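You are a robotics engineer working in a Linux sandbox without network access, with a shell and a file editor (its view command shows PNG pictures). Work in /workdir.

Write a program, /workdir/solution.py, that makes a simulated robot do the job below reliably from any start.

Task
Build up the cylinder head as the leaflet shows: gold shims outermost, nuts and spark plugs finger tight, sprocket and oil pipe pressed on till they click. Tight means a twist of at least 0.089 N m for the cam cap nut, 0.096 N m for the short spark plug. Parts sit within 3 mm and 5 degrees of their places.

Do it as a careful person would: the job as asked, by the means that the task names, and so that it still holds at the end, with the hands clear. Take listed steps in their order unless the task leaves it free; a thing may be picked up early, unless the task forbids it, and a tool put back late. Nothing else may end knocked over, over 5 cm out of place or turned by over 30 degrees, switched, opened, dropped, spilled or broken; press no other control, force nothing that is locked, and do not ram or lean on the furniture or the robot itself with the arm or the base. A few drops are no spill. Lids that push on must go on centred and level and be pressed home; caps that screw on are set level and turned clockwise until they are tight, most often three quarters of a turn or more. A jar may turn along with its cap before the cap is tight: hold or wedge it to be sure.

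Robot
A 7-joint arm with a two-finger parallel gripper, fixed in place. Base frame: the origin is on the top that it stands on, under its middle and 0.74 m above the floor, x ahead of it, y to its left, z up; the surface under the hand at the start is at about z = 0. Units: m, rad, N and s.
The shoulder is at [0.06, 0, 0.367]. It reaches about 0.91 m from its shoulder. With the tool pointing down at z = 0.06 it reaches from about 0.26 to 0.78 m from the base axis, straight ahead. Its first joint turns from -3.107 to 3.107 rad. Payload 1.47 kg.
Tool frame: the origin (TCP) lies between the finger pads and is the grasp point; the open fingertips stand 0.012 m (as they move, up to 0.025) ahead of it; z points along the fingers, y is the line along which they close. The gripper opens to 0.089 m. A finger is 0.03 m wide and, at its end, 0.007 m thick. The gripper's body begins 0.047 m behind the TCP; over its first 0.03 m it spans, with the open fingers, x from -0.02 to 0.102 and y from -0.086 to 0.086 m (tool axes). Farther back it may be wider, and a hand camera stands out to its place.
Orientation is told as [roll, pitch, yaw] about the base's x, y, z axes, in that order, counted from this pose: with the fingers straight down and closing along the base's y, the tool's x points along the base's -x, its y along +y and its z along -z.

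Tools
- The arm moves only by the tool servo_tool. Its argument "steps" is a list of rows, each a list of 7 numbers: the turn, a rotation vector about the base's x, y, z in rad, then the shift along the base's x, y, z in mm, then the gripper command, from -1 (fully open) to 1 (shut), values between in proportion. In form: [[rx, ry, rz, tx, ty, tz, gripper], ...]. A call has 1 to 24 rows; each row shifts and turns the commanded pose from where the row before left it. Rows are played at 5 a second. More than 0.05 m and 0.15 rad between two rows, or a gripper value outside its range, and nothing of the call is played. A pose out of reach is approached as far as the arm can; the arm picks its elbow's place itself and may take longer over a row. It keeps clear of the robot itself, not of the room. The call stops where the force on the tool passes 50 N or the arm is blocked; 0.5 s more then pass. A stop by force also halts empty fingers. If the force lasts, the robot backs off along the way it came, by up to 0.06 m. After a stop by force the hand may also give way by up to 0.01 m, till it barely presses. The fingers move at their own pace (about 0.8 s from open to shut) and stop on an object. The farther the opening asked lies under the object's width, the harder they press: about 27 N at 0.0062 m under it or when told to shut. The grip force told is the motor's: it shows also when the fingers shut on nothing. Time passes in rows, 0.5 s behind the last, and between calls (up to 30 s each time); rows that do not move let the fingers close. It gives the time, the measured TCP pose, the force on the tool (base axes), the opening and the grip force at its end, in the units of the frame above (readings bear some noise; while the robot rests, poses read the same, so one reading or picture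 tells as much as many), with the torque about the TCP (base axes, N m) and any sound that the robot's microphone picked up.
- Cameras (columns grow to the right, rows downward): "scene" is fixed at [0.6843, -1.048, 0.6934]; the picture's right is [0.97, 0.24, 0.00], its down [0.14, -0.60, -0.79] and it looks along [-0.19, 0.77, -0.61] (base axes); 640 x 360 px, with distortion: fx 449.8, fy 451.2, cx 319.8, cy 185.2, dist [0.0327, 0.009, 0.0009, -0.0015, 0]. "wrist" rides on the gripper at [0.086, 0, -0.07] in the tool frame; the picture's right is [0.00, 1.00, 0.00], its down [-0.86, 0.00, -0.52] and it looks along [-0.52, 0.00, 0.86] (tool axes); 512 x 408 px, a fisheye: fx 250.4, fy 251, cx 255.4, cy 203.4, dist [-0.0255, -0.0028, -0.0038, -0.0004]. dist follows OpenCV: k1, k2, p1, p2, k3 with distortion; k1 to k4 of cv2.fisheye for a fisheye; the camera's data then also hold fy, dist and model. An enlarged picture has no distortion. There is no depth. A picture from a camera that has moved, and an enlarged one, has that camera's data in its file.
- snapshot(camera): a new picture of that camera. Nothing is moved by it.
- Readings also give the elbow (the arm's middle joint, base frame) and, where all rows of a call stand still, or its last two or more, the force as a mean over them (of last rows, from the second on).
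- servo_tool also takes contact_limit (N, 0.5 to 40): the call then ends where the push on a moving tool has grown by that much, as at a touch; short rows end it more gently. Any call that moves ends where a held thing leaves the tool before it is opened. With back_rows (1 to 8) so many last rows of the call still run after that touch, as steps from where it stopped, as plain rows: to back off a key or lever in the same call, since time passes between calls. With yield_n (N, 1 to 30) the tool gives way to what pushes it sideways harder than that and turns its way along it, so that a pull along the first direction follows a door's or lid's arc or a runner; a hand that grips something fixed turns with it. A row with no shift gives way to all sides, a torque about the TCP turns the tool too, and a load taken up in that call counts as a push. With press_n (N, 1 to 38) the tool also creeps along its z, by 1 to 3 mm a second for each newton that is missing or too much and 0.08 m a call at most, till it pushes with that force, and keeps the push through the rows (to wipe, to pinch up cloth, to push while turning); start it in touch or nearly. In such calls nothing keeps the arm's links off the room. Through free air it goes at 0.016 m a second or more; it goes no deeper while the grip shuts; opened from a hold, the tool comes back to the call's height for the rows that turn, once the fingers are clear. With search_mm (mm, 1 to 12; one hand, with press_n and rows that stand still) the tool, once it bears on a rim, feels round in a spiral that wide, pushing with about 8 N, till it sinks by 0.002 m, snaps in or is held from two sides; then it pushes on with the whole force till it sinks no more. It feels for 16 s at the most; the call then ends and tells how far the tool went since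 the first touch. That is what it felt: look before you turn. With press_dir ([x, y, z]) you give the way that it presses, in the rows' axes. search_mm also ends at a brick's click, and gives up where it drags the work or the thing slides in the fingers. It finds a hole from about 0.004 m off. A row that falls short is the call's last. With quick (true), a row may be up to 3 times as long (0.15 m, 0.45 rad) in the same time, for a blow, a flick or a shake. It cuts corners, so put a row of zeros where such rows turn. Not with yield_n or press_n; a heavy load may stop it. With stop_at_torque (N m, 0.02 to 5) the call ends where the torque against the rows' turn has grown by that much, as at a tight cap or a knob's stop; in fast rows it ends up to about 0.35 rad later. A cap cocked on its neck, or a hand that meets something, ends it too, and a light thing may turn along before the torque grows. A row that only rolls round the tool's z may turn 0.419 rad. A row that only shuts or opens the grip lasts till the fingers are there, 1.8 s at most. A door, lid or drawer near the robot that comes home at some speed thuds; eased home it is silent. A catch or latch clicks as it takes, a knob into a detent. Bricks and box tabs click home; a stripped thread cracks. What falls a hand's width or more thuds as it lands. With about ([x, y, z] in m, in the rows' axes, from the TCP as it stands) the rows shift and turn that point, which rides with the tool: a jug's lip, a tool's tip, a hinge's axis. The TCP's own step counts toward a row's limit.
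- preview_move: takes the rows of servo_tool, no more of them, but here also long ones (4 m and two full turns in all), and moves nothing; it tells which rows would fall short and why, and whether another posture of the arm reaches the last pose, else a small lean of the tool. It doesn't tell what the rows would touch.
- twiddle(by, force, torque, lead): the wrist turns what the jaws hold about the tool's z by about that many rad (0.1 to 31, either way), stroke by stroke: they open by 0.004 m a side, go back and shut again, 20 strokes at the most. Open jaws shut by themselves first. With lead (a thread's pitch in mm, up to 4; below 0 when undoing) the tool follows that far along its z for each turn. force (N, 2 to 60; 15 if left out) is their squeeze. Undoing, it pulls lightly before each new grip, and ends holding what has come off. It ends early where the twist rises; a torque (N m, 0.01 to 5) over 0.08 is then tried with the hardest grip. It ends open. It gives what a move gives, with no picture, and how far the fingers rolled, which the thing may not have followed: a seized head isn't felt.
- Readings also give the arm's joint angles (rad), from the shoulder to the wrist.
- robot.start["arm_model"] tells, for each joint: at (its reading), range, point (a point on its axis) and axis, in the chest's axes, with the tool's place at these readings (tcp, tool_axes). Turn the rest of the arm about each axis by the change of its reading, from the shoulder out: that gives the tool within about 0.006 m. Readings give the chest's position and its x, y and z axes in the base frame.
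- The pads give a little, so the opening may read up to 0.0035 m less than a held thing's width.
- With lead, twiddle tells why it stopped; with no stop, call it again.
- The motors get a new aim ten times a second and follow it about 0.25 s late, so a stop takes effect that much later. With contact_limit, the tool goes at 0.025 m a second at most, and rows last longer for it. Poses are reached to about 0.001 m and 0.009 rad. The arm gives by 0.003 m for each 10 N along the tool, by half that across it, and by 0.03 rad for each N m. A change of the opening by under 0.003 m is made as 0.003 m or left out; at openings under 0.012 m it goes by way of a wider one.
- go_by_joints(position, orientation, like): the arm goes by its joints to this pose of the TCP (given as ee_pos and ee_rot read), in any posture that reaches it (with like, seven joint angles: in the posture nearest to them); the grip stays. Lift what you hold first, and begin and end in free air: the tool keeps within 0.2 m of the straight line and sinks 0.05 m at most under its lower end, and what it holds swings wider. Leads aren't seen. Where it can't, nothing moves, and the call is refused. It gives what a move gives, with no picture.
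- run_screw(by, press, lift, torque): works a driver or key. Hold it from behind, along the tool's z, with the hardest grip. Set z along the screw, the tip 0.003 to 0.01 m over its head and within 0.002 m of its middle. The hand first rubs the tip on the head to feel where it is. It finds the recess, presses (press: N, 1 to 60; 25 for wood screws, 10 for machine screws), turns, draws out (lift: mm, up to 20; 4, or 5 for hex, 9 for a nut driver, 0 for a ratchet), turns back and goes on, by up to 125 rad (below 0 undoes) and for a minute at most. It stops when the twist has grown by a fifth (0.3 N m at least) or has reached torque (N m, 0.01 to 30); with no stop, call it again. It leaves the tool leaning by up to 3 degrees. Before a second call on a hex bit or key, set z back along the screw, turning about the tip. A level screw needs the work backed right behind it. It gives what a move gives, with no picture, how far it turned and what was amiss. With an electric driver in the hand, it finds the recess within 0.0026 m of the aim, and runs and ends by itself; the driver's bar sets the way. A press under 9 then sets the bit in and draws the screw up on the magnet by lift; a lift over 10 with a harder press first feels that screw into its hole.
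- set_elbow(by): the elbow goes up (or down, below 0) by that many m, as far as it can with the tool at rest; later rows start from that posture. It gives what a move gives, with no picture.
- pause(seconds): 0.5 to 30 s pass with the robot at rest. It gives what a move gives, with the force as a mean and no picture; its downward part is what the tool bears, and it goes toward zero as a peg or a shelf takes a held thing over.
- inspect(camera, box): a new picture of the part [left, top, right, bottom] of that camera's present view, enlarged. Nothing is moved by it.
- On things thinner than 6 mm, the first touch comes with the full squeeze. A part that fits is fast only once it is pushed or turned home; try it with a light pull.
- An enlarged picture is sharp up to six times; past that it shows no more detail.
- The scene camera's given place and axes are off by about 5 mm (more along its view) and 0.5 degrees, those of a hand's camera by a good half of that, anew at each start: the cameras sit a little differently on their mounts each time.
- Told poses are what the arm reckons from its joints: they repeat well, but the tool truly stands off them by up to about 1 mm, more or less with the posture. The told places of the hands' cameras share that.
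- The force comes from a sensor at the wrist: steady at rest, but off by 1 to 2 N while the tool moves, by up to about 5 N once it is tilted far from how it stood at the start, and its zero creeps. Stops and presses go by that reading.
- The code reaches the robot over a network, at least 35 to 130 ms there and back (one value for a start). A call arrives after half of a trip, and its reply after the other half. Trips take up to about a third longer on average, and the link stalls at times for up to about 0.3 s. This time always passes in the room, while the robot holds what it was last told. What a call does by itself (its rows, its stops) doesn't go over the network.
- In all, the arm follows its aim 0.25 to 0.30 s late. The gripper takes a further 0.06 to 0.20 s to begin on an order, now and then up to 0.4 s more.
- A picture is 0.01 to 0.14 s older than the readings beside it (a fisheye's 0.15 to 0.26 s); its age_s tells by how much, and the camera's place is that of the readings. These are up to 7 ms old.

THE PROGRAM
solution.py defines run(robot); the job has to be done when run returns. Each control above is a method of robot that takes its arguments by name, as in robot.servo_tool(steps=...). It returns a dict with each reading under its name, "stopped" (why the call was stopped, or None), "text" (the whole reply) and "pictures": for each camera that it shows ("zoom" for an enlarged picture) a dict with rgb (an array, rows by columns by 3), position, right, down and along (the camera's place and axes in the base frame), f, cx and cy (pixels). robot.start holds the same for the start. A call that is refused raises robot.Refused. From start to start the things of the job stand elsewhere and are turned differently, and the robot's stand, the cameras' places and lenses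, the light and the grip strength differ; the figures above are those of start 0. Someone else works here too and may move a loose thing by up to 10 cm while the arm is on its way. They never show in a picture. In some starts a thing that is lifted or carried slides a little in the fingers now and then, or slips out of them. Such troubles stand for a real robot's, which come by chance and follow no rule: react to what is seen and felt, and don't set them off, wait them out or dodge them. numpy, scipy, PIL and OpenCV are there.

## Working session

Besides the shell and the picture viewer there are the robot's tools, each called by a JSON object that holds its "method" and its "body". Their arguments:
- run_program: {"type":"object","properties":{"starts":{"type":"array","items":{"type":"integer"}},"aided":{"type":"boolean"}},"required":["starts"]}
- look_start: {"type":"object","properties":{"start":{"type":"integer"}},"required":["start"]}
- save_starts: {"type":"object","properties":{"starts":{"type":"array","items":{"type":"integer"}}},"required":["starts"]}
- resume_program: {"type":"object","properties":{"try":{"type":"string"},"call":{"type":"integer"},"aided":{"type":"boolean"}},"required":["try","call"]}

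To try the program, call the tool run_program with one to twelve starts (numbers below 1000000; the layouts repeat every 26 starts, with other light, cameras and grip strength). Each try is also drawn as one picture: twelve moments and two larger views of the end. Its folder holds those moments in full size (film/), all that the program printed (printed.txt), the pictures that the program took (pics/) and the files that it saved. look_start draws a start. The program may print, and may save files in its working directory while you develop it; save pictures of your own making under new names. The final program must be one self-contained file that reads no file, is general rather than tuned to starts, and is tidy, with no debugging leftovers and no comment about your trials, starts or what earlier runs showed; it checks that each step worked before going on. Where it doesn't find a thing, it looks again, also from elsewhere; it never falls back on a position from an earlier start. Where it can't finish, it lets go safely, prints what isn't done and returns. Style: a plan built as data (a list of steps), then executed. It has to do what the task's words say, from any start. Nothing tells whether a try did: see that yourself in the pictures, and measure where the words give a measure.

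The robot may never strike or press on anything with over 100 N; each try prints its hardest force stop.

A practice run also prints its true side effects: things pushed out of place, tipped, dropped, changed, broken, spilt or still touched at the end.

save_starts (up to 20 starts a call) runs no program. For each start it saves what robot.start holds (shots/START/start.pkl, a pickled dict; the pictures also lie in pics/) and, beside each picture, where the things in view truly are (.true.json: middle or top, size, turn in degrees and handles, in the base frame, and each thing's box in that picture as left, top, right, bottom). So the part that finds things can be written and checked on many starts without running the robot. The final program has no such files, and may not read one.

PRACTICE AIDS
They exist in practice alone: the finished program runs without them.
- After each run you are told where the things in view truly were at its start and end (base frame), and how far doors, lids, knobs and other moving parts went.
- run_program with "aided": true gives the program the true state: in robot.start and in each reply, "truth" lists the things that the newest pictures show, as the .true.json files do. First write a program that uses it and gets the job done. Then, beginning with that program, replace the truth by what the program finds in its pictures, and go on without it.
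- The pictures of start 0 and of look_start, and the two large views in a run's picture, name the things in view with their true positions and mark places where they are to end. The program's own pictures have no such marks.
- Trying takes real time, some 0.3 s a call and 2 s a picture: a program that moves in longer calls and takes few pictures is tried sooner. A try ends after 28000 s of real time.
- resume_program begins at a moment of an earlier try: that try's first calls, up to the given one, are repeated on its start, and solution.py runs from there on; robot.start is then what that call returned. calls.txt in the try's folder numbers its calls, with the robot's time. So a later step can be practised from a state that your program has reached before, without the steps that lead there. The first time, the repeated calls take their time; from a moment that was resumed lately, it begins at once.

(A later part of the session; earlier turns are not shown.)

```bash
cd /workdir; cat src/60_grasp.py dev/t40.py dev/t41.py dev/t20.py dev/lib.py dev/par.sh build.sh dev/devlog.py dev/truth.py dev/lay.py; python3 dev/lay.py | cut -c1-260
```

```text
# ---------------------------------------------------------------- choosing how to take a part and where to put it

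HOVER = 40.0
LEAN_RANGE = np.radians((-36, 63))
# Room beside each pad, distance of the hand from other things, and the dislike of having no more than that.
ROOMS = ((2.0, -4.0, 3.0), (2.5, 0.3, 1.0), (4.0, 1.2, 0.25), (5.0, 3.0, 0.0))
SET_DOWN_COST = 1.2


@dataclass(eq=False)
class Hold:
    tool: np.ndarray    # in the part's frame
    width: float
    cost: float

    @property
    def axial(self):
        return self.tool[2, 2] < -0.999 and np.hypot(*self.tool[:2, 3]) < 0.1


@dataclass
class Stance:
    tool: np.ndarray
    opening: float
    cost: float


@dataclass
class Move:
    hold: Hold
    pick: Stance
    put: Stance
    to_seat: bool = False

    @property
    def cost(self):
        return self.hold.cost + self.pick.cost + self.put.cost


@lru_cache
def holds_of(kind):
    """Every way of pinching the part in which nothing but the pads touches it."""
    holds = []
    for point, closing, width, dislike in kind.pinches:
        frame = pose(point) @ turn(align(EY, closing) if closing[1] > -1 else PI * EZ)
        boxes = hand_boxes(width + 1.5, width + 1.5)
        for swing, aside, bite in itertools.product(headings(360, 10), (0, -6, 6, -11, 11), kind.bites):
            tool = frame @ rot_y(swing) @ shift(-aside, 0, bite - finger_reach(width))
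            if not touches(boxes, apply(inv(tool), kind.shape.skin), 0 * HAND_MARGINS):
                holds.append(Hold(tool, width, dislike + 0.003 * aside ** 2 + 0.02 * (max(kind.bites) - bite)))
    return holds


def retreat_of(tool):
    """The way out of a pinch: as nearly upward as the pads allow."""
    return unit(EZ - tool[2, 1] * tool[:3, 1])


class Planner:
    def __init__(self, bench):
        self.bench, self.arm = bench, bench.arm

    def ranked(self, tools, extra=0.0):
        """The tool poses that the arm may well reach, the handiest first: (cost, pose)."""
        x, y, z, place = np.moveaxis(tools[:, :3], -1, 0)
        lean, bank = np.arctan2(x[:, 2], -z[:, 2]), np.arcsin(y[:, 2].clip(-1, 1))
        wrist = (place - 200 * z - self.arm.shoulder)[:, :2]
        side = wrap(heading_of(y.T) + PI / 2 - heading_of(wrist.T))
        stretch = self.arm.stretch(tools)
        cost = extra + lean ** 2 * np.where(lean < 0, 1.6, 0.8) + 5 * bank ** 2 + 0.04 * side ** 2 + 2 * (np.abs(side) - 2.6).clip(0) + 6 * (stretch - 0.92).clip(0)
        valid = ((LEAN_RANGE[0] < lean) & (lean < LEAN_RANGE[1]) & (np.abs(bank) < 0.7) & (np.abs(side) < 3.0)
                 & (stretch < FULL_STRETCH) & (np.linalg.norm(wrist, axis=1) > NEAREST_WRIST))
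        return [(cost[k], tools[k]) for k in np.argsort(cost) if valid[k]]

    def room(self, tool, width, cloud, way_in=np.zeros(3)):
        """The best stance at the pose that the hand can get to from above, or from `way_in`, and leave upward."""
        stance = None
        for gap, margin, dislike in ROOMS:
            boxes, up = hand_boxes(width, width + 2 * gap), retreat_of(tool)
            path = [0 * up, 12 * up, 25 * up, HOVER * up, HOVER * up + 40 * EZ] + [way_in, way_in / 2] * int(way_in.any())
            if not all(self.bench.is_clear(pose(offset) @ tool, boxes, cloud, margin, min(margin, 0.3)) for offset in path):
                break
            stance = Stance(tool, width + 2 * gap, dislike)
        return stance

    def best_stance(self, ranked, part, hold, cloud, limit, way_in=np.zeros(3)):
        best, screens = None, [(shape, inv(T)) for shape, T in self.bench.bodies([part]) if shape.radius > 100]
        for cost, tool in ranked:
            if cost >= limit:
                break
            stance = self.room(tool, hold.width, cloud, way_in)
            if stance:
                hover = pose(HOVER * retreat_of(tool)) @ tool
                points, eye = apply(tool @ inv(hold.tool), part.kind.shape.core[:8]), apply(hover, CAMERA[:3, 3])
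                hidden = np.any([shape.hides(apply(S, points), apply(S, eye)) for shape, S in screens], axis=0)
                stance.cost += cost + 1.2 * hidden.mean() * (not way_in.any())
                if stance.cost < limit and all(self.bench.posture(T, cloud) is not None for T in (tool, hover, pose(way_in) @ tool)):
                    best, limit = stance, stance.cost
        return best

    def choose(self, part, holds, puts_for, limit=np.inf, way_in=np.zeros(3)):
        """The cheapest move; `puts_for` ranks the tool poses at which a hold may put the part."""
        cloud, options, best = self.bench.obstacles([part]), [], None
        for hold in holds:
            picks = self.ranked(part.pose @ part.kind.symmetries @ hold.tool)
            puts = picks and puts_for(hold)
            if puts:
                options.append((hold.cost + picks[0][0] + puts[0][0], hold, picks, puts))
        for least, hold, picks, puts in sorted(options, key=lambda option: option[0]):
            if least >= limit:
                break
            pick = self.best_stance(picks, part, hold, cloud, limit - hold.cost - puts[0][0])
            put = pick and self.best_stance(puts, part, hold, cloud, limit - hold.cost - pick.cost, way_in)
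            if put:
                best = Move(hold, pick, put)
                limit = best.cost
        return best

    def to_seat(self, part, step, axial=False):
        head = self.bench.head
        seats = step.pose_at(head, step.thread + step.play - 1.5) @ rolls(ROUND if step.thread else step.kind.spins)
        holds = [hold for hold in holds_of(part.kind) if hold.axial or not axial]
        way_in = head[:3, :3] @ step.way_out * (step.engage + 10)
        move = self.choose(part, holds, lambda hold: self.ranked(seats @ hold.tool), way_in=way_in)
        return move and replace(move, to_seat=True)

    def to_bench(self, part, limit=np.inf, spots=None):
        """A move that sets the part down on a free spot, as nearly upright as may be. It may be let go
        leaning by less than would topple it."""
        kind = part.kind
        ups = np.unique(np.round([attitude[2, :3] @ S[:3, :3] for attitude, _ in kind.rests for S in kind.symmetries], 3) + 0.0, axis=0)
        spots = self.free_spots(part)
        frames = np.array([pose(spot) @ roll for spot in spots for roll in rolls(ROUND)])

        def puts_for(hold):
            found = []
            for x, y, z, rise in np.column_stack([ups @ hold.tool[:3, :3], ups[:, 2]]):
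                lean = np.arctan2(x, -z)
                for left in np.radians((0, 10, 20, 28)) if abs(y) < 0.05 else ():
                    tool = downward(0, lean - np.sign(lean) * left)
                    tool = pose(resting(kind.shape, tool @ inv(hold.tool))[:3, 3] - (tool @ inv(hold.tool))[:3, 3]) @ tool
                    boxes = hand_boxes(hold.width, hold.width + 8)
                    if left <= abs(lean) and (apply(tool, corners_of(boxes))[:, 2] > np.repeat(HAND_MARGINS, 8) + 1).all():
                        found += self.ranked(frames @ tool, 3 * left ** 2 + 4 * np.arccos(rise) + SET_DOWN_COST)[:30]
            return sorted(found, key=lambda put: put[0])

        return self.choose(part, holds_of(kind), puts_for, limit) if len(ups) and len(spots) else None

    def free_spots(self, part):
        """A few places with room all round, well within reach and near the part."""
        bench = self.bench
        local = grid((-460, 461), (-100, 260), 0, 15).reshape(-1, 3)
        local[:, 2] = ground(local)
        level = np.all([ground(local + offset) == local[:, 2] for offset in box((-1, 1), (-1, 1), (0,)) * (part.kind.shape.radius + 12)], axis=0)
        places = apply(bench.head, local[level & (local[:, 2] <= BOARD_TOP)])
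        cloud = bench.obstacles([part])
        room = cKDTree(cloud[cloud[:, 2] > BOARD_TOP + 1, :2]).query(places[:, :2])[0] - part.kind.shape.radius
        reach = np.linalg.norm((places - self.arm.shoulder)[:, :2], axis=1)
        cost = (np.linalg.norm(places - part.centre, axis=1) / 400 + (60 - room).clip(0) / 20
                + (np.abs(reach - 500) - 120).clip(0) / 50 + 0.3 * (places[:, 2] < BOARD_TOP / 2))
        spots = []
        for k in np.argsort(cost):
            if room[k] > 25 and len(spots) < 4 and all(np.linalg.norm(places[k] - spot) > 60 for spot in spots):
                spots.append(places[k])
        return spots
# offline planner test: whole plan on the surveyed layouts
from t20 import *
class FakeHand: pass
def bench_of(s):
    d=survey(s); H=d['head']; st=pickle.load(open(f'/workdir/shots/{s%26}/start.pkl','rb'))
    h=FakeHand(); h.arm=Kinematics(st); h.opening=40; h.aim=shift(400,0,300)@downward(0)
    b=Bench(h); b.head=H; b.leaflet=np.load(f'/workdir/v/leaf{s}.npy')
    b.parts=[Part(KINDS[n],H@T) for n,T in HOMES]+[Part(SHIMS[k%2],H@T) for k,T in enumerate(SHIM_POSTS)]+[Part(KINDS[n],T) for n,T in pickle.load(open(f'/workdir/v/parts{s}.pkl','rb'))]
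    return b
def lean(T): return '%d/%d'%(np.degrees(np.arctan2(T[2,0],-T[2,2])),np.degrees(np.arcsin(T[2,1])))
def desc(b,m,p):
    return 'c%.1f w%d %s o%d>%s o%d'%(m.cost,m.hold.width,lean(m.pick.tool),m.pick.opening-m.hold.width,lean(m.put.tool),m.put.opening-m.hold.width)
if __name__=='__main__':
  for s in map(int,sys.argv[1:]):
    b=bench_of(s); pl=Planner(b); T0=time.time()
    for step in build_plan():
        pass
        loose=sorted([p for p in b.parts if p.kind is step.kind and not p.fitted],key=lambda p:-abs(p.pose[2,2]))
        if not loose: print(s,step,'missing'); continue
        p=loose[0]; z0=p.pose[2,2]; where='(%d,%d,%d)'%tuple(apply(inv(b.head),p.centre)); out=[]; t=time.time()
        for k in range(4):
            m=pl.to_seat(p,step,step.kind.name=='nut')
            if m is None or m.cost>2.5: m=pl.to_bench(p,m.cost if m else np.inf) or m
            if m is None: out.append('NONE'); break
            out.append(('seat ' if m.to_seat else 'down ')+desc(b,m,p))
            T=m.put.tool@inv(m.hold.tool)
            if m.to_seat: break
            ups=[a[2,:3]@S[:3,:3] for a,_ in p.kind.rests for S in p.kind.symmetries]; up=max(ups,key=lambda u:T[2,:3]@u)
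            out[-1]+=' L%d z%.0f (%d,%d)'%(np.degrees(np.arccos(min(1,T[2,:3]@up))),up[2],*apply(inv(b.head),T[:3,3])[:2])
            R=turn(align(T[:3,:3]@up,EZ))@pose(rotation=T[:3,:3]); c=apply(T,p.kind.shape.balance); p.pose=shift(c[0],c[1],ground(apply(inv(b.head),c)))@resting(p.kind.shape,R)
        if len(out)>1 or m is None or m.cost>1.9 or time.time()-t>6 or (m.cost>.9 and 'shim' not in p.kind.name and p.kind.name!='plug'): print(s,step.kind.name,where,'z%.1f'%z0,'%.0fs'%(time.time()-t),' | '.join(out),flush=True)
        p.pose=step.pose_at(b.head,0); p.fitted=True
    print(s,'total %.0fs'%(time.time()-T0))
from t40 import *
from collections import Counter
CASES=[(4,'plug',(260,-115)),(9,'plug',(366,-76)),(12,'plug',(276,-115)),(13,'tappet',(-290,-151)),(11,'tappet',(-70,203)),(24,'cap',(36,94))]
def prepared(s,n,uv):
    b=bench_of(s); p=min([p for p in b.parts if p.kind.name==n],key=lambda p:np.linalg.norm(apply(inv(b.head),p.centre)[:2]-uv))
    for step in build_plan():
        if step.kind is p.kind: break
        q=[q for q in b.parts if q.kind is step.kind and not q.fitted]
        if q: q[0].pose=step.pose_at(b.head,0); q[0].fitted=True
    return b,p
if __name__=='__main__':
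  ims=[]
  for s,n,uv in CASES:
    b,p=prepared(s,n,uv); pl=Planner(b); cloud=b.obstacles([p]); C=Counter(); Hi=inv(b.head)
    for h in holds_of(p.kind):
        for c,T in pl.ranked(p.pose@p.kind.symmetries@h.tool):
            C['ranked']+=1; boxes=hand_boxes(h.width,h.width+5)
            if not b.is_clear(T,boxes,cloud[:1],.3,.3): continue
            C['ground']+=1
            if not pl.room(T,h.width,cloud): continue
            C['room']+=1
            if b.arm.solve(T) is None: continue
            C['ik']+=1
            if b.posture(T,cloud) is not None: C['posture']+=1
    print(s,n,show(Hi@p.pose),'r',np.linalg.norm((p.centre-b.arm.shoulder)[:2]).round(),'outward',(Hi[:3,:3]@unit((p.centre-b.arm.shoulder)*(1,1,0))).round(2),dict(C),'leaf',show(Hi@b.leaflet))
    d=survey(s); v=min([v for v in d['views'] if v.tag=='survey'],key=lambda v:np.linalg.norm(v.project(p.centre)-256))
    ims.append(over(v,[(p.kind.shape,p.pose)],crop=(p.centre,90,500)))
  cv2.imwrite('/workdir/v/a.png',np.vstack([np.hstack(ims[:3]),np.hstack(ims[3:])]))
from lib import *
from truth import *
import time,os
def setup(s):
    d=survey(s); H=d['head']; vs=[v for v in d['views'] if v.tag=='survey']
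    f=f'/workdir/v/leaf{s}.npy'
    if not os.path.exists(f): np.save(f,find_leaflet([v for v in d['views'] if v.tag=='leaf'],H))
    L=np.load(f)
    bodies=[(HEAD,H),(FIXTURES,H),(LEAFLET,L),(ARM_BASE,np.eye(4))]+[(KINDS[n].shape,H@T) for n,T in HOMES]+[(SHIM,H@T) for T in SHIM_POSTS]
    return d,H,vs,bodies
if __name__=='__main__':
  for s in map(int,sys.argv[1:]):
    d,H,vs,bodies=setup(s); res=[]
    for name in ('plug','tappet','nut','cap'):
        for v in vs: v.explain(bodies+[(NAME_PLATE,H)],H)
        t=time.time(); k=KINDS[name]; P=sweep(k,vs,H,(-400,400),(-170,230))[:k.count+3]; t1=time.time()
        F=[identify(k,p,vs,H,bodies) for p in P]
        tr=[t for t in things(s) if t['name'].split()[-1]==name]; out=[]
        for f in F:
            c=apply(f.pose,k.shape.centre); tilt=np.degrees(np.arccos(f.pose[2,2].clip(-1,1)))
            m=[t for t in tr if np.linalg.norm(np.array(t['centre'])*1000-c)<12]
            out.append('%.0f%s'%(f.evidence,'*e%.0f,t%d'%(np.linalg.norm(np.array(m[0]['centre'])*1000-c),tilt-m[0]['tilt']) if m else '(%d,%d,%d t%d)'%(*apply(inv(H),c),tilt) if f.evidence>10 else ''))
        print(s,name,'%.0f+%.0fs'%(t1-t,time.time()-t1),' '.join(out),flush=True)
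        F=sorted(F,key=lambda f:-f.evidence)[:k.count]; res+=[(name,f.pose) for f in F]
        bodies+=[(k.shape,f.pose) for f in F]
    pickle.dump(res,open(f'/workdir/v/parts{s}.pkl','wb'))
import glob,sys,pickle
sys.path.insert(0,'/workdir')
from mont import mont
for _f in sorted(glob.glob('/workdir/src/[1-8]*.py')): exec(compile(open(_f).read(),_f,'exec'))
np.set_printoptions(precision=2,suppress=True,linewidth=170)
def over(view,items,s=1,crop=None,gamma=.8,screens=()):
    im=(255*(view.rgb[:,:,::-1]/255.)**gamma).astype(np.uint8); o=np.zeros(2)
    if crop is not None:
        c=view.project(np.array(crop[0])); h=crop[1]*view.scale_at(np.array(crop[0])); o=c-h; s=crop[2]/(2*h)
        im=cv2.warpAffine(im,np.array([[s,0,-o[0]*s],[0,s,-o[1]*s]]),(crop[2],crop[2]),flags=cv2.INTER_CUBIC)
    elif s!=1: im=cv2.warpAffine(im,np.array([[s,0,0],[0,s,0.]]),tuple(int(v) for v in view.size*s),flags=cv2.INTER_CUBIC)
    for k,(shape,T) in enumerate(items):
        for q in outline(shape,T,view,screens)[1]: cv2.circle(im,tuple(np.round((q-o)*s*8).astype(int)),7,(0,0,255) if k%2==0 else (255,0,255),-1,cv2.LINE_AA,3)
    return im
def show(T): return 'p%s z%s x%s'%(T[:3,3].round(1),T[:3,2].round(2),T[:3,0].round(2))
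def survey(s,run='*'):
    d=pickle.load(open(sorted(glob.glob(f'/workdir/runs/{run}_start{s}/survey.pkl'))[-1],'rb'))
    d['views']=[]
    for p in d['pics']:
        p['rgb']=cv2.imdecode(p['rgb'],1); v=View(p,d['mounting']); v.tag=p['tag']; v.tool=v.told@inv(CAMERA); d['views'].append(v)
    return d
#!/bin/sh
export OMP_NUM_THREADS=1 OPENBLAS_NUM_THREADS=1
python3 $1 0 1 3 4 5 6 7 13 18 > /tmp/a.txt 2>&1 & python3 $1 8 9 10 11 12 15 24 20 34 > /tmp/b.txt 2>&1; wait; cat /tmp/a.txt /tmp/b.txt
#!/bin/sh
# build.sh            -> the final program;  build.sh a.py b.py -> library + those files (development)
if [ $# -eq 0 ]; then cat src/*.py > solution.py; else cat src/*.py "$@" > solution.py; fi
python3 -m py_compile solution.py && wc -l solution.py

# ---- development logging (not part of the final program)
import pickle as _pickle, time as _time, json as _json
np.set_printoptions(precision=1,suppress=True,linewidth=200)
_LOG=open('log.txt','w'); _T0=_time.time()
def log(*a): print(*a,file=_LOG,flush=True)
_SKIP=('t','ee_pos','ee_rot','contact_force','ft_torque','opening','joint angles','elbow','chest position','chest axes',"joints allow a turn about the tool's z of",'gripper_force','mean force','stops so far')
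def _said(text): return [l.replace("the force on the tool changed by as much as was asked; the commanded pose now lies on the row's line, as far along as the tool got","TOUCH")[:170] for l in text.split('\n') if l.split(':')[0] not in _SKIP and l.strip()]
import json,numpy as np
def things(s):
    T={}
    for c in ['scene','wrist']:
        for t in json.load(open(f'/workdir/shots/{s%26}/pics/000_{c}.true.json'))['things']: T[(t['name'],tuple(t['centre']))]=t
    return list(T.values())
def trueH(s):
    sh=[t for t in things(s) if 'shim' in t['name']]; a=np.radians(sh[0]['yaw']); H=np.eye(4)
    H[:2,:2]=[[np.cos(a),-np.sin(a)],[np.sin(a),np.cos(a)]]; H[:2,3]=np.mean([t['centre'][:2] for t in sh],0)*1000+H[:2,:2]@[234.5,26]
    return H
import sys; sys.path.insert(0,'/workdir/dev')
from truth import *
for s in range(26):
    if s==2: continue
    H=trueH(s); Hi=np.linalg.inv(H)
    print(s,'head',H[:2,3].round(),round(np.degrees(np.arctan2(H[1,0],H[0,0]))))
    out=[]
    for t in things(s):
        if 'shim' in t['name'] or 'camshaft' in t['name'] or 'spacer' in t['name']: continue
        p=(Hi@np.r_[np.array(t['centre'])*1000,1])[:3]
        out.append('%s(%d,%d,%d t%d)'%(t['name'].split()[-1][:3],*p.round(),t['tilt']))
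    print('   ',' '.join(out))
0 head [ 459. -270.] 90
    tap(-94,96,27 t0) tap(-161,60,27 t0) tap(-308,-141,12 t0) tap(74,-140,12 t0) cap(-306,139,25 t0) cap(-204,15,25 t0) nut(-314,56,22 t0) nut(-260,11,22 t0) nut(-39,99,22 t0) nut(-129,-64,22 t0)
1 head [ 459. -270.] 90
    tap(-233,64,27 t0) tap(-62,90,27 t0) tap(-109,160,27 t0) tap(1,-124,27 t0) cap(-158,19,25 t0) cap(-180,146,25 t0) nut(-351,60,7 t90) nut(-334,21,22 t0) nut(-132,94,22 t0) nut(120,-134,7 t90)
3 head [ 459. -270.] 90
    tap(-173,102,27 t0) tap(-366,112,13 t90) tap(-19,-146,12 t0) tap(-55,95,27 t0) cap(-263,-146,17 t21) cap(-127,-141,20 t20) nut(-332,71,22 t0) nut(-276,55,22 t0) nut(46,-113,22 t0) nut(150,168,22 t0)
4 head [509. 330.] 90
    tap(-68,-142,12 t0) tap(-107,157,27 t0) tap(31,92,27 t0) tap(-82,96,27 t0) cap(-326,179,20 t20) cap(-173,114,25 t0) nut(-263,5,22 t0) nut(-258,34,22 t0) nut(-188,155,22 t0) nut(-220,158,22 t0)
5 head [509. 380.] 90
    tap(-1,-139,12 t0) tap(-240,162,27 t0) tap(37,92,27 t0) tap(-261,-141,12 t0) cap(-89,198,9 t90) cap(-312,145,25 t0) nut(-351,69,7 t0) nut(-307,89,22 t0) nut(-159,115,22 t0) nut(130,29,22 t0)
6 head [359. 330.] 90
    tap(-367,-139,13 t90) tap(-213,17,27 t0) tap(-231,-143,12 t0) tap(-167,128,27 t0) cap(-386,135,10 t180) cap(16,215,10 t180) nut(-261,87,22 t0) nut(-258,34,22 t0) nut(41,-136,7 t90) nut(-287,184,7 t90)
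7 head [370. 359.] 180
    tap(-116,81,27 t0) tap(-35,88,27 t0) tap(-273,-98,27 t0) tap(49,85,27 t0) cap(-293,151,25 t0) cap(-233,115,25 t0) nut(-352,94,7 t90) nut(-361,59,7 t0) nut(-150,-102,22 t0) nut(133,184,7 t0)
8 head [516. 134.] 135
    tap(-318,131,27 t0) tap(-115,-160,13 t89) tap(-255,-160,13 t90) tap(-2,-155,14 t90) cap(-173,152,25 t0) cap(-104,112,25 t0) nut(-326,69,22 t0) nut(-364,5,7 t0) nut(-241,102,22 t0) nut(83,108,22 t0)
9 head [409. 330.] 90
    tap(-338,-113,27 t0) tap(-102,171,27 t0) tap(-125,-143,12 t0) tap(-130,61,27 t0) cap(-240,140,25 t0) cap(-247,-157,9 t90) nut(-314,71,22 t0) nut(-359,28,7 t0) nut(-191,-110,22 t0) nut(-181,-73,22 t0)
10 head [516. 134.] 135
    tap(-161,-153,13 t90) tap(-354,-86,12 t0) tap(-51,86,27 t0) tap(92,-117,27 t0) cap(-280,114,25 t0) cap(-223,168,25 t0) nut(-306,7,22 t0) nut(-273,23,22 t0) nut(-238,-124,22 t0) nut(-272,196,7 t90)
11 head [459. 330.] 90
    tap(-223,20,27 t0) tap(-303,-143,12 t0) tap(-266,205,13 t90) tap(-68,204,13 t90) cap(-340,136,20 t20) cap(-183,-116,25 t0) nut(-301,14,22 t0) nut(-258,34,22 t0) nut(-22,183,7 t0) nut(58,159,22 t0)
12 head [558. -91.] 45
    tap(-184,-120,27 t0) tap(-276,-70,27 t0) tap(-355,-92,12 t0) tap(-148,86,27 t0) cap(-208,72,25 t0) cap(-24,155,25 t0) nut(-323,46,22 t0) nut(-334,79,22 t0) nut(-330,134,22 t0) nut(-96,166,22 t0)
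13 head [ 409. -320.] 90
    tap(-289,-149,13 t90) tap(-35,-144,12 t0) tap(70,-153,13 t90) tap(-96,85,27 t0) cap(-221,-143,9 t90) cap(-192,157,25 t0) nut(-305,34,22 t0) nut(-356,21,7 t0) nut(-191,11,22 t0) nut(-159,-123,22 t0)
14 head [509. 330.] 90
    tap(-206,198,13 t90) tap(-358,-65,12 t0) tap(-45,-141,12 t0) tap(15,162,27 t0) cap(-157,32,25 t0) cap(-170,116,25 t0) nut(-266,11,22 t0) nut(-331,39,22 t0) nut(-149,-144,7 t90) nut(108,163,22 t0)
15 head [409. 430.] 90
    tap(-276,-159,13 t89) tap(-83,-157,14 t90) tap(-303,-90,27 t0) tap(-107,105,27 t0) cap(-175,-122,25 t0) cap(-173,-70,25 t0) nut(-355,96,7 t0) nut(-362,30,7 t0) nut(-336,-16,22 t0) nut(-239,-84,22 t0)
16 head [359. 380.] 90
    tap(-258,-88,27 t0) tap(-318,164,27 t0) tap(-10,-154,13 t90) tap(-181,31,27 t0) cap(-170,105,25 t0) cap(111,109,25 t0) nut(-275,80,22 t0) nut(-308,98,22 t0) nut(-93,-113,22 t0) nut(-73,80,22 t0)
17 head [ 359. -370.] 90
    tap(-132,165,27 t0) tap(-137,-93,27 t0) tap(-36,-149,13 t90) tap(-138,-142,12 t0) cap(-221,170,20 t20) cap(-171,84,25 t0) nut(-310,11,22 t0) nut(-320,60,22 t0) nut(-299,-125,22 t0) nut(142,111,22 t0)
18 head [ 359. -370.] 90
    tap(-304,-119,27 t0) tap(-230,86,27 t0) tap(-144,59,27 t0) tap(4,-142,12 t0) cap(-315,194,19 t17) cap(-142,152,25 t0) nut(-318,80,22 t0) nut(-375,3,7 t180) nut(-245,147,22 t0) nut(-97,-142,7 t0)
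19 head [409. 380.] 90
    tap(-130,92,27 t0) tap(-100,-119,27 t0) tap(-169,-146,12 t0) tap(-147,152,27 t0) cap(-331,193,19 t18) cap(-214,84,25 t0) nut(-290,85,22 t0) nut(-339,35,22 t0) nut(51,-109,22 t0) nut(-60,-125,22 t0)
20 head [558. -21.] 45
    tap(-136,-142,12 t0) tap(-48,-159,13 t90) tap(-153,99,27 t0) tap(-219,146,27 t0) cap(-306,-150,9 t90) cap(-166,54,25 t0) nut(-357,43,7 t0) nut(-289,35,22 t0) nut(-122,-6,22 t0) nut(89,94,22 t0)
21 head [459. 280.] 90
    tap(-367,130,13 t90) tap(-227,-84,27 t0) tap(131,-62,27 t0) tap(-105,108,27 t0) cap(-166,164,25 t0) cap(-330,-112,25 t0) nut(-332,17,22 t0) nut(-259,85,22 t0) nut(-161,-145,7 t0) nut(16,168,22 t0)
22 head [509. 380.] 90
    tap(-138,88,27 t0) tap(-374,-104,14 t90) tap(-111,-117,27 t0) tap(-125,153,27 t0) cap(-283,142,25 t0) cap(-205,166,25 t0) nut(-298,64,22 t0) nut(-339,38,22 t0) nut(38,162,22 t0) nut(-38,72,22 t0)
23 head [593.  15.] 45
    tap(-127,20,27 t0) tap(-221,-113,27 t0) tap(-8,-114,27 t0) tap(-119,-155,13 t90) cap(-132,162,25 t0) cap(-318,179,20 t20) nut(-278,42,22 t0) nut(-363,57,7 t0) nut(-70,172,22 t0) nut(-202,95,22 t0)
24 head [ 509. -220.] 90
    tap(-141,196,13 t90) tap(-151,-155,13 t89) tap(-246,-64,27 t0) tap(-233,190,12 t0) cap(37,96,25 t0) cap(-283,-133,20 t20) nut(-311,66,22 t0) nut(-319,24,22 t0) nut(19,167,22 t0) nut(34,-119,22 t0)
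25 head [409. 330.] 90
    tap(-37,-145,12 t0) tap(-218,-109,27 t0) tap(-164,123,27 t0) tap(-45,98,27 t0) cap(-102,164,25 t0) cap(-117,-150,10 t0) nut(-307,89,22 t0) nut(-356,14,7 t0) nut(67,95,22 t0) nut(72,190,7 t90)
```

```bash
cd /workdir; cat dev/e_common.py dev/e4.py dev/e5.py; ls runs
```

```text
import pickle, time
np.set_printoptions(precision=1,suppress=True,linewidth=200)
LOG=open('log.txt','w')
def log(*a): print(*a,file=LOG,flush=True)
SKIP=('t','ee_pos','ee_rot','contact_force','ft_torque','opening','joint angles','elbow','chest position','chest axes',"joints allow a turn about the tool's z of",'gripper_force')
class X(Hand):
    def __init__(s,robot,H):
        s.H=H; s.r=robot; s.views=[]
        if 'arm_model' not in robot.start or 'wrist' not in robot.start.get('pictures',{}):
            st=pickle.load(open('/workdir/shots/1/start.pkl','rb')) if False else None
        s.robot=robot; s.lens=dict(f=250.4,cx=255.4,cy=203.4,dist=[-0.0255,-0.0028,-0.0038,-0.0004],rgb=np.zeros((408,512,3)))
        s.mounting=shift(1.2,-1.6,0.5)@turn(np.array([1.3,-1.05,-3.2])/1000); s.read(robot.start); s.aim=s.tool
        s.command=-1.0 if robot.start['gripper_force']<1 else 1.0
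        if robot.start['gripper_force']<1: s.command=1-2*s.opening/88.8
    def read(s,r): Hand.read(s,r); s.reply=r
    def st(s,tag):
        log(tag,'t',s.reply['t'],'uvz',(inv(s.H)@s.tool)[:3,3],'err',apply(inv(s.H),s.tool[:3,3])-apply(inv(s.H),s.aim[:3,3]),'w',round(s.opening,1),'F',s.force@s.H[:3,:3],'M',(s.torque@s.H[:3,:3]*1000).round(0),[l.replace("the force on the tool changed by as much as was asked; the commanded pose now lies on the row's line, as far along as the tool got","TOUCH") for l in s.text.split('\n') if l.split(':')[0] not in SKIP+('mean force','stops so far') and l.strip()])
    def hj(s,T): return wrap(heading_of(T[:3,3]-(60,0,0))-heading_of(T[:3,0] if abs(T[2,0])<.9 else T[:3,2]))
    def go(s,G,high=230):
        A=s.aim; z=max(high,0)
        up=pose((0,0,max(0,z-A[2,3])))@A; over=pose((0,0,max(0,z-G[2,3])))@G
        az=wrap(heading_of(G[:3,3]-(60,0,0))-heading_of(A[:3,3]-(60,0,0)))
        spin=az-(s.hj(G)-s.hj(A))
        ok=s.follow(between(A,up)+between(up,over,roll=s.arm.roll_between(up,over))+between(over,G),rests=1)
        if not ok: s.st('GO FAILED')
        s.settle(G)
    def at(s,u,v,z,heading,tilt=0): return s.H@shift(u,v,z)@downward(heading,tilt)
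    def move(s,du=0,dv=0,dz=0,**kw): return s.line(pose(s.H[:3,:3]@(du,dv,dz))@s.aim,**kw)
    def pic(s,p,r=40):
        v=s.picture(np.array(p,float),r); return v
    def tip(s,r=45): return s.pic(apply(s.tool,(0,0,25)),r)
    def scene(s,p,half=45):
        v=View(s.r.snapshot(camera='scene')['pictures']['scene']) if not hasattr(s,'sv') else s.sv
        s.sv=v; c=v.project(np.array(p,float))
        s.r.inspect(camera='scene',box=[int(c[0]-half*1.78),int(c[1]-half),int(c[0]+half*1.78),int(c[1]+half)])
    def truth(s,*names):
        for t in s.r.snapshot(camera='wrist').get('truth',{}) or []: log('   ',t['name'],apply(inv(s.H),np.array(t['centre'])*1000),t['yaw'],t['tilt'],t['foot_top_z']) if any(n in t['name'] for n in names) else 0
H1=shift(458.6,-270.2)@rot_z(PI/2)

def run(robot):
    x=X(robot,H1); hd=PI; x.arm=Kinematics(ARM1); b=Bench(x); b.head=H1
    b.parts=[Part(KINDS['camshaft'],H1@shift(0,0,103)@ALONG_X)]+[Part(KINDS['cap'],H1@shift(u,0,103)@rot_z(PI/2)) for u in SADDLES]
    x.move(dz=20)
    x.set_opening(40); x.go(x.at(225.2,3.6,35-4+25,hd),190); x.set_opening(0)
    x.go(x.at(145,0.2,103-4+25,hd),190)
    x.move(du=-42,pace=5,contact_limit=5); x.st('on')
    x.set_opening(38); x.move(dz=50)
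    x.set_opening(70); x.go(x.at(290.2,3.6,48-8+22,hd),190); x.set_opening(0); x.st('sprocket grip')
    x.go(x.at(146,0.2,103-8+22,hd),190); x.st('hover')
    x.move(du=-30,pace=5,contact_limit=8); x.st('on'); x.tip()
    for k in range(8):
        x.move(du=-1.0,pace=0.5,rests=1); x.st('push')
        if 'heard' in x.text or (x.force@H1[:3,:3])[0]>32: break
    x.truth('spacer','sprocket','twin'); x.tip(); x.aim=x.tool; x.move(du=0.3,rests=1); x.st('ease')
    x.set_opening(70); x.move(dz=60); x.truth('spacer','sprocket'); x.pic(apply(H1,(120,0,103)),50)
    b.parts+=[Part(KINDS['sprocket'],H1@shift(121,0,103)@ALONG_X)]
    a=np.array([0.37,-0.93,0]); a/=np.linalg.norm(a)
    P=H1@pose((176,-91.6,25.3))@rot_z(heading_of(a))@ALONG_X
    x.set_opening(26)
    G=H1@pose(np.array((176,-91.6,25.3))+a*46)@downward(heading_of(a),-np.radians(30))@shift(0,0,-17)
    log('ik',x.arm.solve(G))
    b.travel(G@shift(z=-50)); x.st('pre'); v=x.pic(apply(P,PLUG.centre),50); v.explain([],H1)
    f=refine(PLUG,P,[v],slack=(5,5,.2,.003,.003,.2)); log('plug',f.match,(inv(P)@f.pose)[:3,3]); G=f.pose@inv(P)@G; P=f.pose
    x.line(G@shift(z=-30)); x.line(G,10,contact_limit=6); x.st('at'); x.set_opening(0); x.st('grip')
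    g=inv(P)@x.tool; x.move(dz=60); x.st('lift'); v=x.tip(50)
    f=refine(PLUG,x.tool@inv(g),[v],slack=(2,2,2,.05,.05,.05)); log('inhand',f.match,(g@inv(x.tool)@f.pose)[:3,3],rotvec_between(x.tool@inv(g),f.pose)*57); g=inv(f.pose)@x.tool
    b.held=Part(KINDS['plug'],P); b.in_hand=inv(g)
    goal=min((H1@shift(-50,-64,66)@rot_z(k)@g for k in np.radians(np.arange(0,360,2))),key=lambda T:abs(wrap(heading_of(H1[:3,:3].T@T[:3,2])-np.radians(-30))))
    log('goal',x.arm.solve(goal))
    b.travel(shift(z=40)@goal); x.line(goal,rests=1); x.settle(goal); x.st('hover')
    v=x.pic(apply(H1,(-50,-64,80)),70)
    f=refine(PLUG,x.tool@inv(g),[v],slack=(2,2,2,.05,.05,.05)); h=refine(HEAD,H1,[v],slack=(3,3,1,.002,.002,.005),screens=[(PLUG,f.pose)])
    d=apply(inv(h.pose),f.pose[:3,3]); log('rel',f.match,h.match,d,f.pose[:3,2]*57)
    x.move(du=-50-d[0],dv=-64-d[1],rests=1); x.pic(apply(H1,(-50,-64,70)),30)
    x.move(dz=-22,pace=2,contact_limit=4); x.st('down'); x.pic(apply(H1,(-50,-64,70)),30); x.truth('plug')
    x.set_opening(24); b.held=None; x.st('open'); x.pic(apply(H1,(-50,-64,80)),60); x.truth('plug')
    x.line(x.aim@shift(z=-50)); x.move(dz=40); x.pic(apply(H1,(-50,-64,80)),60); x.truth('plug')
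    b.parts+=[Part(KINDS['plug'],H1@shift(-50,-64,58))]
    G=x.at(-50,-64,58+72+10+25,hd); b.travel(G); v=x.pic(apply(H1,(-50,-64,90)),60)
    f=refine(PLUG,H1@shift(-50,-64,58),[v],slack=(2,2,5,.1,.1,.5)); log('stands',f.match,apply(inv(H1),f.pose[:3,3]),f.pose[:3,2]*57)
    x.move(dz=-10-32,pace=10,contact_limit=5); x.st('over'); x.set_opening(0); x.st('grip')
    for k in range(6):
        x.read(robot.twiddle(by=8.0,force=15,torque=0.13,lead=1.25)); x.aim=x.tool; x.command=1-2*x.opening/88.8; x.st('twiddle'); x.pic(apply(H1,(-50,-64,70)),30); x.truth('plug')
        if 'twist' in x.text: break
    x.move(dz=60); x.pic(apply(H1,(-50,-64,80)),60)

def run(robot):
    hand=Hand(robot); b=Bench(hand); sc=Scout(b); out=dict(start=dict(robot.start),pics=[])
    pic=hand.picture; tag=['cal']
    def picture(p,r):
        view=pic(p,r); out['pics'].append(dict(tag=tag[0] if r!=260 else 'leaf',rgb=cv2.imencode('.png',view.rgb)[1],position=view.told[:3,3]/1000,right=view.told[:3,0],down=view.told[:3,1],along=view.told[:3,2],f=view.focal[0],cx=view.middle[0],cy=view.middle[1])); return view
    hand.picture=picture
    sc.find_head(); tag[0]='survey'; sc.survey(); out.update(head=b.head,mounting=hand.mounting,leaflet=b.leaflet,parts=[(p.kind.name,p.pose) for p in b.parts])
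    log([(p.kind.name,apply(inv(b.head),p.centre).round().tolist(),round(p.pose[2,2],1)) for p in b.parts[8:]])
    for i,p in enumerate(b.parts):
        odd=abs(p.pose[2,2]-1)>.01 and i>=8
        if odd or p.kind.name=='camshaft' or (p.kind.name=='nut' and p.centre[2]<10) or i==[q.kind.name for q in b.parts].index('tappet'):
            tag[0]='p%d'%i; h=heading_of(p.pose[:,2]) if abs(p.pose[2,2])<.5 else heading_of(p.pose[:,0])
            if p.kind.name!='tappet': h+=1.2
            for end in (0,PI):
                side=wrap(h+end-hand.arm.outward(p.centre)); slant=.6
                if abs(side)>2.2: side=wrap(side+PI); slant=-.6
                try: b.look(p.centre,max(30,p.kind.shape.radius+10),190,side,-slant)
                except Setback as e: log('fail',i,e,_said(hand.text))
    _pickle.dump(out,open('survey.pkl','wb'))
003_start1
004_start1
005_start1
006_start1
007_start1
008_start1
009_start1
010_start1
011_start1
012_start1
013_start0
013_start15
013_start24
013_start3
013_start6
013_start8
014_start1
014_start10
014_start11
014_start12
014_start4
014_start5
014_start7
014_start9
015_start1
016_start1
017_start13
017_start18
017_start20
017_start34
018_start4
```

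View /workdir/start0/pics/000_scene.png

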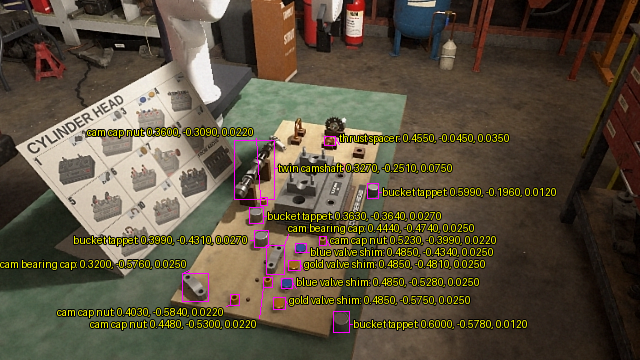

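```bash
cd /workdir; cat runs/016_start1/log.txt | cut -c1-230 | grep -v '^   ' | head -50; echo; cat runs/011_start1/log.txt | cut -c1-200 | grep -v '^   ' | head -70
```

```text
on t 463.6 uvz [109.7   0.3 123.4] err [0. 0. 0.] w 28.0 F [1.  1.3 0. ] M [-60. -30.  10.] ['stopped in row 9: TOUCH']
sprocket grip t 471.9 uvz [290.6   3.4  61.9] err [ 0.4 -0.2 -0.1] w 54.8 F [0.3 0.3 0.1] M [-0. 50. 20.] []
hover t 474.5 uvz [146.1  -0.5 117.3] err [ 0.1 -0.7  0.3] w 54.8 F [-0.   0.2 -0.7] M [-40.  -0.  10.] []
on t 476.8 uvz [122.1   0.5 117.2] err [0. 0. 0.] w 54.8 F [ 0.7  1.2 -0.9] M [  20.  -20. -100.] ['heard: snap', 'stopped in row 7: TOUCH']
push t 478.4 uvz [122.1   0.4 117.2] err [ 1.  -0.1  0. ] w 54.8 F [ 1.4  2.  -2.2] M [  90.   30. -130.] []
push t 479.8 uvz [122.1   0.4 117.2] err [ 2.  -0.1  0. ] w 54.8 F [ 2.9  1.7 -2.4] M [  50.   10. -180.] []
push t 481.3 uvz [122.1   0.3 117.3] err [ 3.  -0.2  0.1] w 54.8 F [ 4.   3.2 -1.2] M [  60.   10. -200.] []
push t 482.8 uvz [122.    0.2 117.3] err [ 3.9 -0.3  0.1] w 54.8 F [ 5.2  2.4 -1.8] M [  70.  -10. -240.] []
push t 484.2 uvz [122.    0.2 117.3] err [ 4.9 -0.3  0.1] w 54.8 F [ 7.4  3.5 -0.7] M [  40.  -50. -270.] []
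push t 485.7 uvz [121.9   0.2 117.3] err [ 5.8 -0.3  0.1] w 54.8 F [ 8.8  2.6 -0.9] M [  80.  -40. -270.] []
push t 487.1 uvz [121.8   0.2 117.2] err [ 6.7 -0.3  0. ] w 54.8 F [9.5 4.3 0.2] M [  60.  -70. -250.] []
push t 488.6 uvz [121.7   0.2 117.2] err [ 7.6 -0.3  0. ] w 54.8 F [10.7  3.7  0. ] M [  60.  -80. -220.] []
ease t 489.8 uvz [121.7   0.2 117.2] err [-0.3  0.   0. ] w 54.8 F [10.6  3.5  0. ] M [  90. -100. -210.] []
ik [-0.   1.1 -0.   1.2 -0.2  1.3 -0.3]
pre t 499.0 uvz [ 205.1 -165.1   84. ] err [-0.3  0.4  0.7] w 25.6 F [ 0.2 -0.4  0.2] M [40. 10. 20.] []
plug 0.5626246615305054 [0.  0.4 2.8]
at t 501.8 uvz [ 198.1 -144.8   40.6] err [ 0.3 -0.2  0.6] w 25.6 F [ 0.1 -0.5  0.2] M [50.  0. 20.] []
grip t 503.1 uvz [ 198.2 -144.7   40.4] err [ 0.4 -0.1  0.4] w 12.0 F [ 0.2 -0.4  0.2] M [40. 10. 20.] []
lift t 504.3 uvz [ 197.9 -144.4  100.3] err [0.1 0.2 0.3] w 12.0 F [ 0.3  0.  -0.1] M [-40.  -0.  30.] []
inhand 0.635913299770065 [ 0.7  0.8 -0. ] [ 0.2 -0.3 -0. ]
goal [-1.   1.   0.1  1.4  0.9  1.4 -2.4]
hover t 509.9 uvz [-63.  -56.5 121.1] err [0.6 0.2 0.3] w 12.0 F [ 1.1 -0.3 -1.4] M [-40. -20. -30.] []
rel 0.6182304208532262 0.6763224643637041 [-51.2 -64.8  66.6] [-0.8 -0.1 57. ]
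down t 513.4 uvz [-62.5 -55.6 111.5] err [0. 0. 0.] w 12.0 F [ 0.7  0.1 -0.5] M [-70. -70. -40.] ['stopped in row 8: TOUCH']
open t 514.8 uvz [-62.6 -55.8 111.4] err [-0.1 -0.2 -0.1] w 23.2 F [ 0.1 -0.9 -1.1] M [-60. -50. -40.] []
stands 0.6306384511287118 [-51.  -63.9  53.6] [ 0.2  2.6 56.9]
over t 526.2 uvz [-49.6 -63.  122.7] err [ 0.4  1.  -0.3] w 23.6 F [ 0.1  0.  -0.1] M [10. 20. 20.] []
grip t 527.4 uvz [-49.9 -63.2 122.6] err [ 0.1  0.8 -0.4] w 11.2 F [-0.4 -1.2  0. ] M [-30.  10.  10.] []
twiddle t 556.6 uvz [-49.8 -63.4 120.6] err [0. 0. 0.] w 18.0 F [-0.2  0.5  0.1] M [-70. -30.  20.] ['fingers rolled: 7.994', 'strokes: 4']
twiddle t 593.6 uvz [-49.6 -63.5 118.9] err [0. 0. 0.] w 17.6 F [-0.   0.1 -0.1] M [-20. -10.  10.] ['fingers rolled: 7.994', 'strokes: 4']
twiddle t 623.2 uvz [-49.8 -62.6 117. ] err [0. 0. 0.] w 17.6 F [ 0.2 -0.2  0.1] M [30. 20. 10.] ['fingers rolled: 7.994', 'strokes: 4']
twiddle t 656.9 uvz [-50.3 -63.5 117.4] err [0. 0. 0.] w 17.6 F [-0.1 -0.  -0.2] M [  0. -30.  10.] ['fingers rolled: 3.526', 'strokes: 4', 'stopped: the twist at the wrist rose to the torque asked for']

home t 3.0 uvz [  0.4   0.  259.9] err [0. 0. 0.] w 88.8 F [0.1 0.3 0.2] M [-40.  20.   0.] []
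grip t 9.4 uvz [-233.4   63.5   56. ] err [-0.6 -0.1  0. ] w 26.8 F [0.5 0.3 0.2] M [-30.  20.  10.] []
down t 13.6 uvz [-78.2   0.4 105.1] err [-0.2  0.4  0.1] w 26.8 F [ 0.3  0.  -0.3] M [10. 50. 10.] []
grip t 22.1 uvz [-62.1  90.3  55.4] err [-0.3  0.7 -0.6] w 26.8 F [ 0.4 -0.1  0.2] M [10. 50.  0.] []
down t 27.8 uvz [-22.4   0.4 104.5] err [-0.4  0.4 -0.5] w 26.8 F [ 0.4 -0.1 -0.2] M [40. 20. 10.] []
grip t 35.3 uvz [-109.3  160.    55.3] err [-0.5  0.4 -0.7] w 0.0 F [-0.1 -0.4 -0.4] M [ 50. -20.   0.] []
down t 40.0 uvz [ 21.1   0.1 103.6] err [-0.9  0.1 -1.4] w 0.0 F [0. 0. 0.] M [  0. -10.   0.] []
grip t 46.9 uvz [   0.5 -124.4   55.2] err [-0.7  0.  -0.8] w 26.8 F [-0.2 -0.1  0. ] M [ 30. -50.   0.] []
down t 51.0 uvz [ 77.6   0.2 103.3] err [-0.4  0.2 -1.7] w 26.8 F [-0.1  0.5 -0.6] M [-40.  -0.   0.] []
down t 65.0 uvz [-77.9   0.2 112.1] err [0. 0. 0.] w 22.0 F [-0.2 -0.4  0.6] M [ 40. -10.   0.] ['stopped in row 5: TOUCH']
down t 76.5 uvz [-22.3  -0.1 112.3] err [0. 0. 0.] w 22.0 F [ 0.  -0.1  0.8] M [-20.  -0.   0.] ['stopped in row 5: TOUCH']
down t 88.4 uvz [ 22.4  -0.3 104.9] err [ 0.4 -0.3 -0.1] w 22.0 F [-0.2 -0.3 -0.2] M [ 40. -30.   0.] []
down t 100.6 uvz [ 78.7   0.3 112.2] err [0. 0. 0.] w 22.0 F [-0.2 -0.3  0.3] M [ 20. -30.   0.] ['stopped in row 5: TOUCH']
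cam grip t 107.6 uvz [  0.1 131.5  93.7] err [ 0.1 -0.1 -0.3] w 17.6 F [1.4 0.2 3.6] M [   0. -350.   60.] []
hover t 110.1 uvz [ -0.1  -0.4 144.7] err [-0.1 -0.4 -0.3] w 17.6 F [-0.3 -0.  -5.6] M [  0.   0. -10.] []
down t 112.3 uvz [ -0.5   0.6 121.8] err [0. 0. 0.] w 17.6 F [-0.3  0.1 -5.4] M [-10.  -0. -10.] ['stopped in row 7: TOUCH']
cap grip t 123.2 uvz [-160.1   19.3   41.9] err [-2.3  0.7  2.4] w 64.0 F [-10.7   3.9   6. ] M [ -280. -1140.   270.] []
hover t 128.3 uvz [-48.2   0.9 149.3] err [ 1.8  0.9 -3.2] w 64.0 F [ 1.3 -1.6 -1.1] M [-40. -80. -40.] []
down t 130.4 uvz [-48.6   0.6 127.9] err [0. 0. 0.] w 64.0 F [ 0.5 -0.9 -0.2] M [ 30. -60. -20.] ['stopped in row 7: TOUCH']
cap grip t 141.8 uvz [-180.3  144.7   40.2] err [-0.5 -0.9  0.7] w 64.0 F [-0.1 -0.3 -0.5] M [ 30. -60. -10.] []
hover t 146.2 uvz [ 50.3  -0.5 153.3] err [ 0.3 -0.5  0.8] w 64.0 F [-0.3  0.1 -0.6] M [-10. -60. -10.] []
down t 148.5 uvz [ 50.2  -0.1 127.9] err [0. 0. 0.] w 64.0 F [-0.2  0.3  0.3] M [  0. -70. -10.] ['stopped in row 7: TOUCH']
nut grip t 157.4 uvz [-334.6   20.5   46.1] err [-0.8 -0.1  0.1] w 14.8 F [-0.5 -0.  -0.3] M [ 10. -80. -20.] []
hover t 160.8 uvz [-50.6 -22.4 159.1] err [-0.6  0.6  0.1] w 14.8 F [1.3 1.5 0.2] M [ 60. -10. -20.] []
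down t 162.0 uvz [-50.3 -22.7 157.7] err [0. 0. 0.] w 14.8 F [-0.2  0.4 -0.5] M [ 110. -120.  -10.] ['stopped in row 3: TOUCH']
twiddle t 211.2 uvz [-48.5 -22.4 155.4] err [0. 0. 0.] w 22.8 F [-0.3 -0.2 -0.3] M [ 40. -60. -10.] ['fingers rolled: 12.008', 'strokes: 6']
twiddle t 252.1 uvz [-49.3 -22.7 153.2] err [0. 0. 0.] w 22.8 F [-0.2  0.1 -0.3] M [-20. -40.   0.] ['fingers rolled: 12.008', 'strokes: 5']
twiddle t 300.5 uvz [-49.4 -22.2 151.9] err [0. 0. 0.] w 22.8 F [-0.1 -0.2  0.1] M [ 20. -20.  10.] ['fingers rolled: 12.008', 'strokes: 5']
nut grip t 307.8 uvz [-131.8   94.1   45.5] err [ 0.   0.5 -0.5] w 14.8 F [-0.3 -0.3  0.1] M [ 30. -50.  10.] []
hover t 310.8 uvz [ 50.5  23.  158.8] err [ 0.5  0.  -0.2] w 14.8 F [-0.1  0.1 -0.2] M [-10. -20.  10.] []
down t 312.0 uvz [ 50.5  23.3 156.9] err [0. 0. 0.] w 14.8 F [ 0.1  0.1 -0.1] M [ 20. -10.  10.] ['stopped in row 3: TOUCH']
twiddle t 361.1 uvz [ 51.1  23.  155.2] err [0. 0. 0.] w 24.0 F [-0.2 -0.  -0.1] M [  0. -30.  20.] ['fingers rolled: 12.008', 'strokes: 6']
twiddle t 402.0 uvz [ 50.9  23.  152.5] err [0. 0. 0.] w 23.6 F [-0.   0.1 -0.2] M [-10.  -0.  10.] ['fingers rolled: 12.008', 'strokes: 5']
twiddle t 450.6 uvz [ 50.8  23.1 150.5] err [0. 0. 0.] w 23.2 F [0.1 0.2 0. ] M [-40.  -0.  20.] ['fingers rolled: 12.008', 'strokes: 5']
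```

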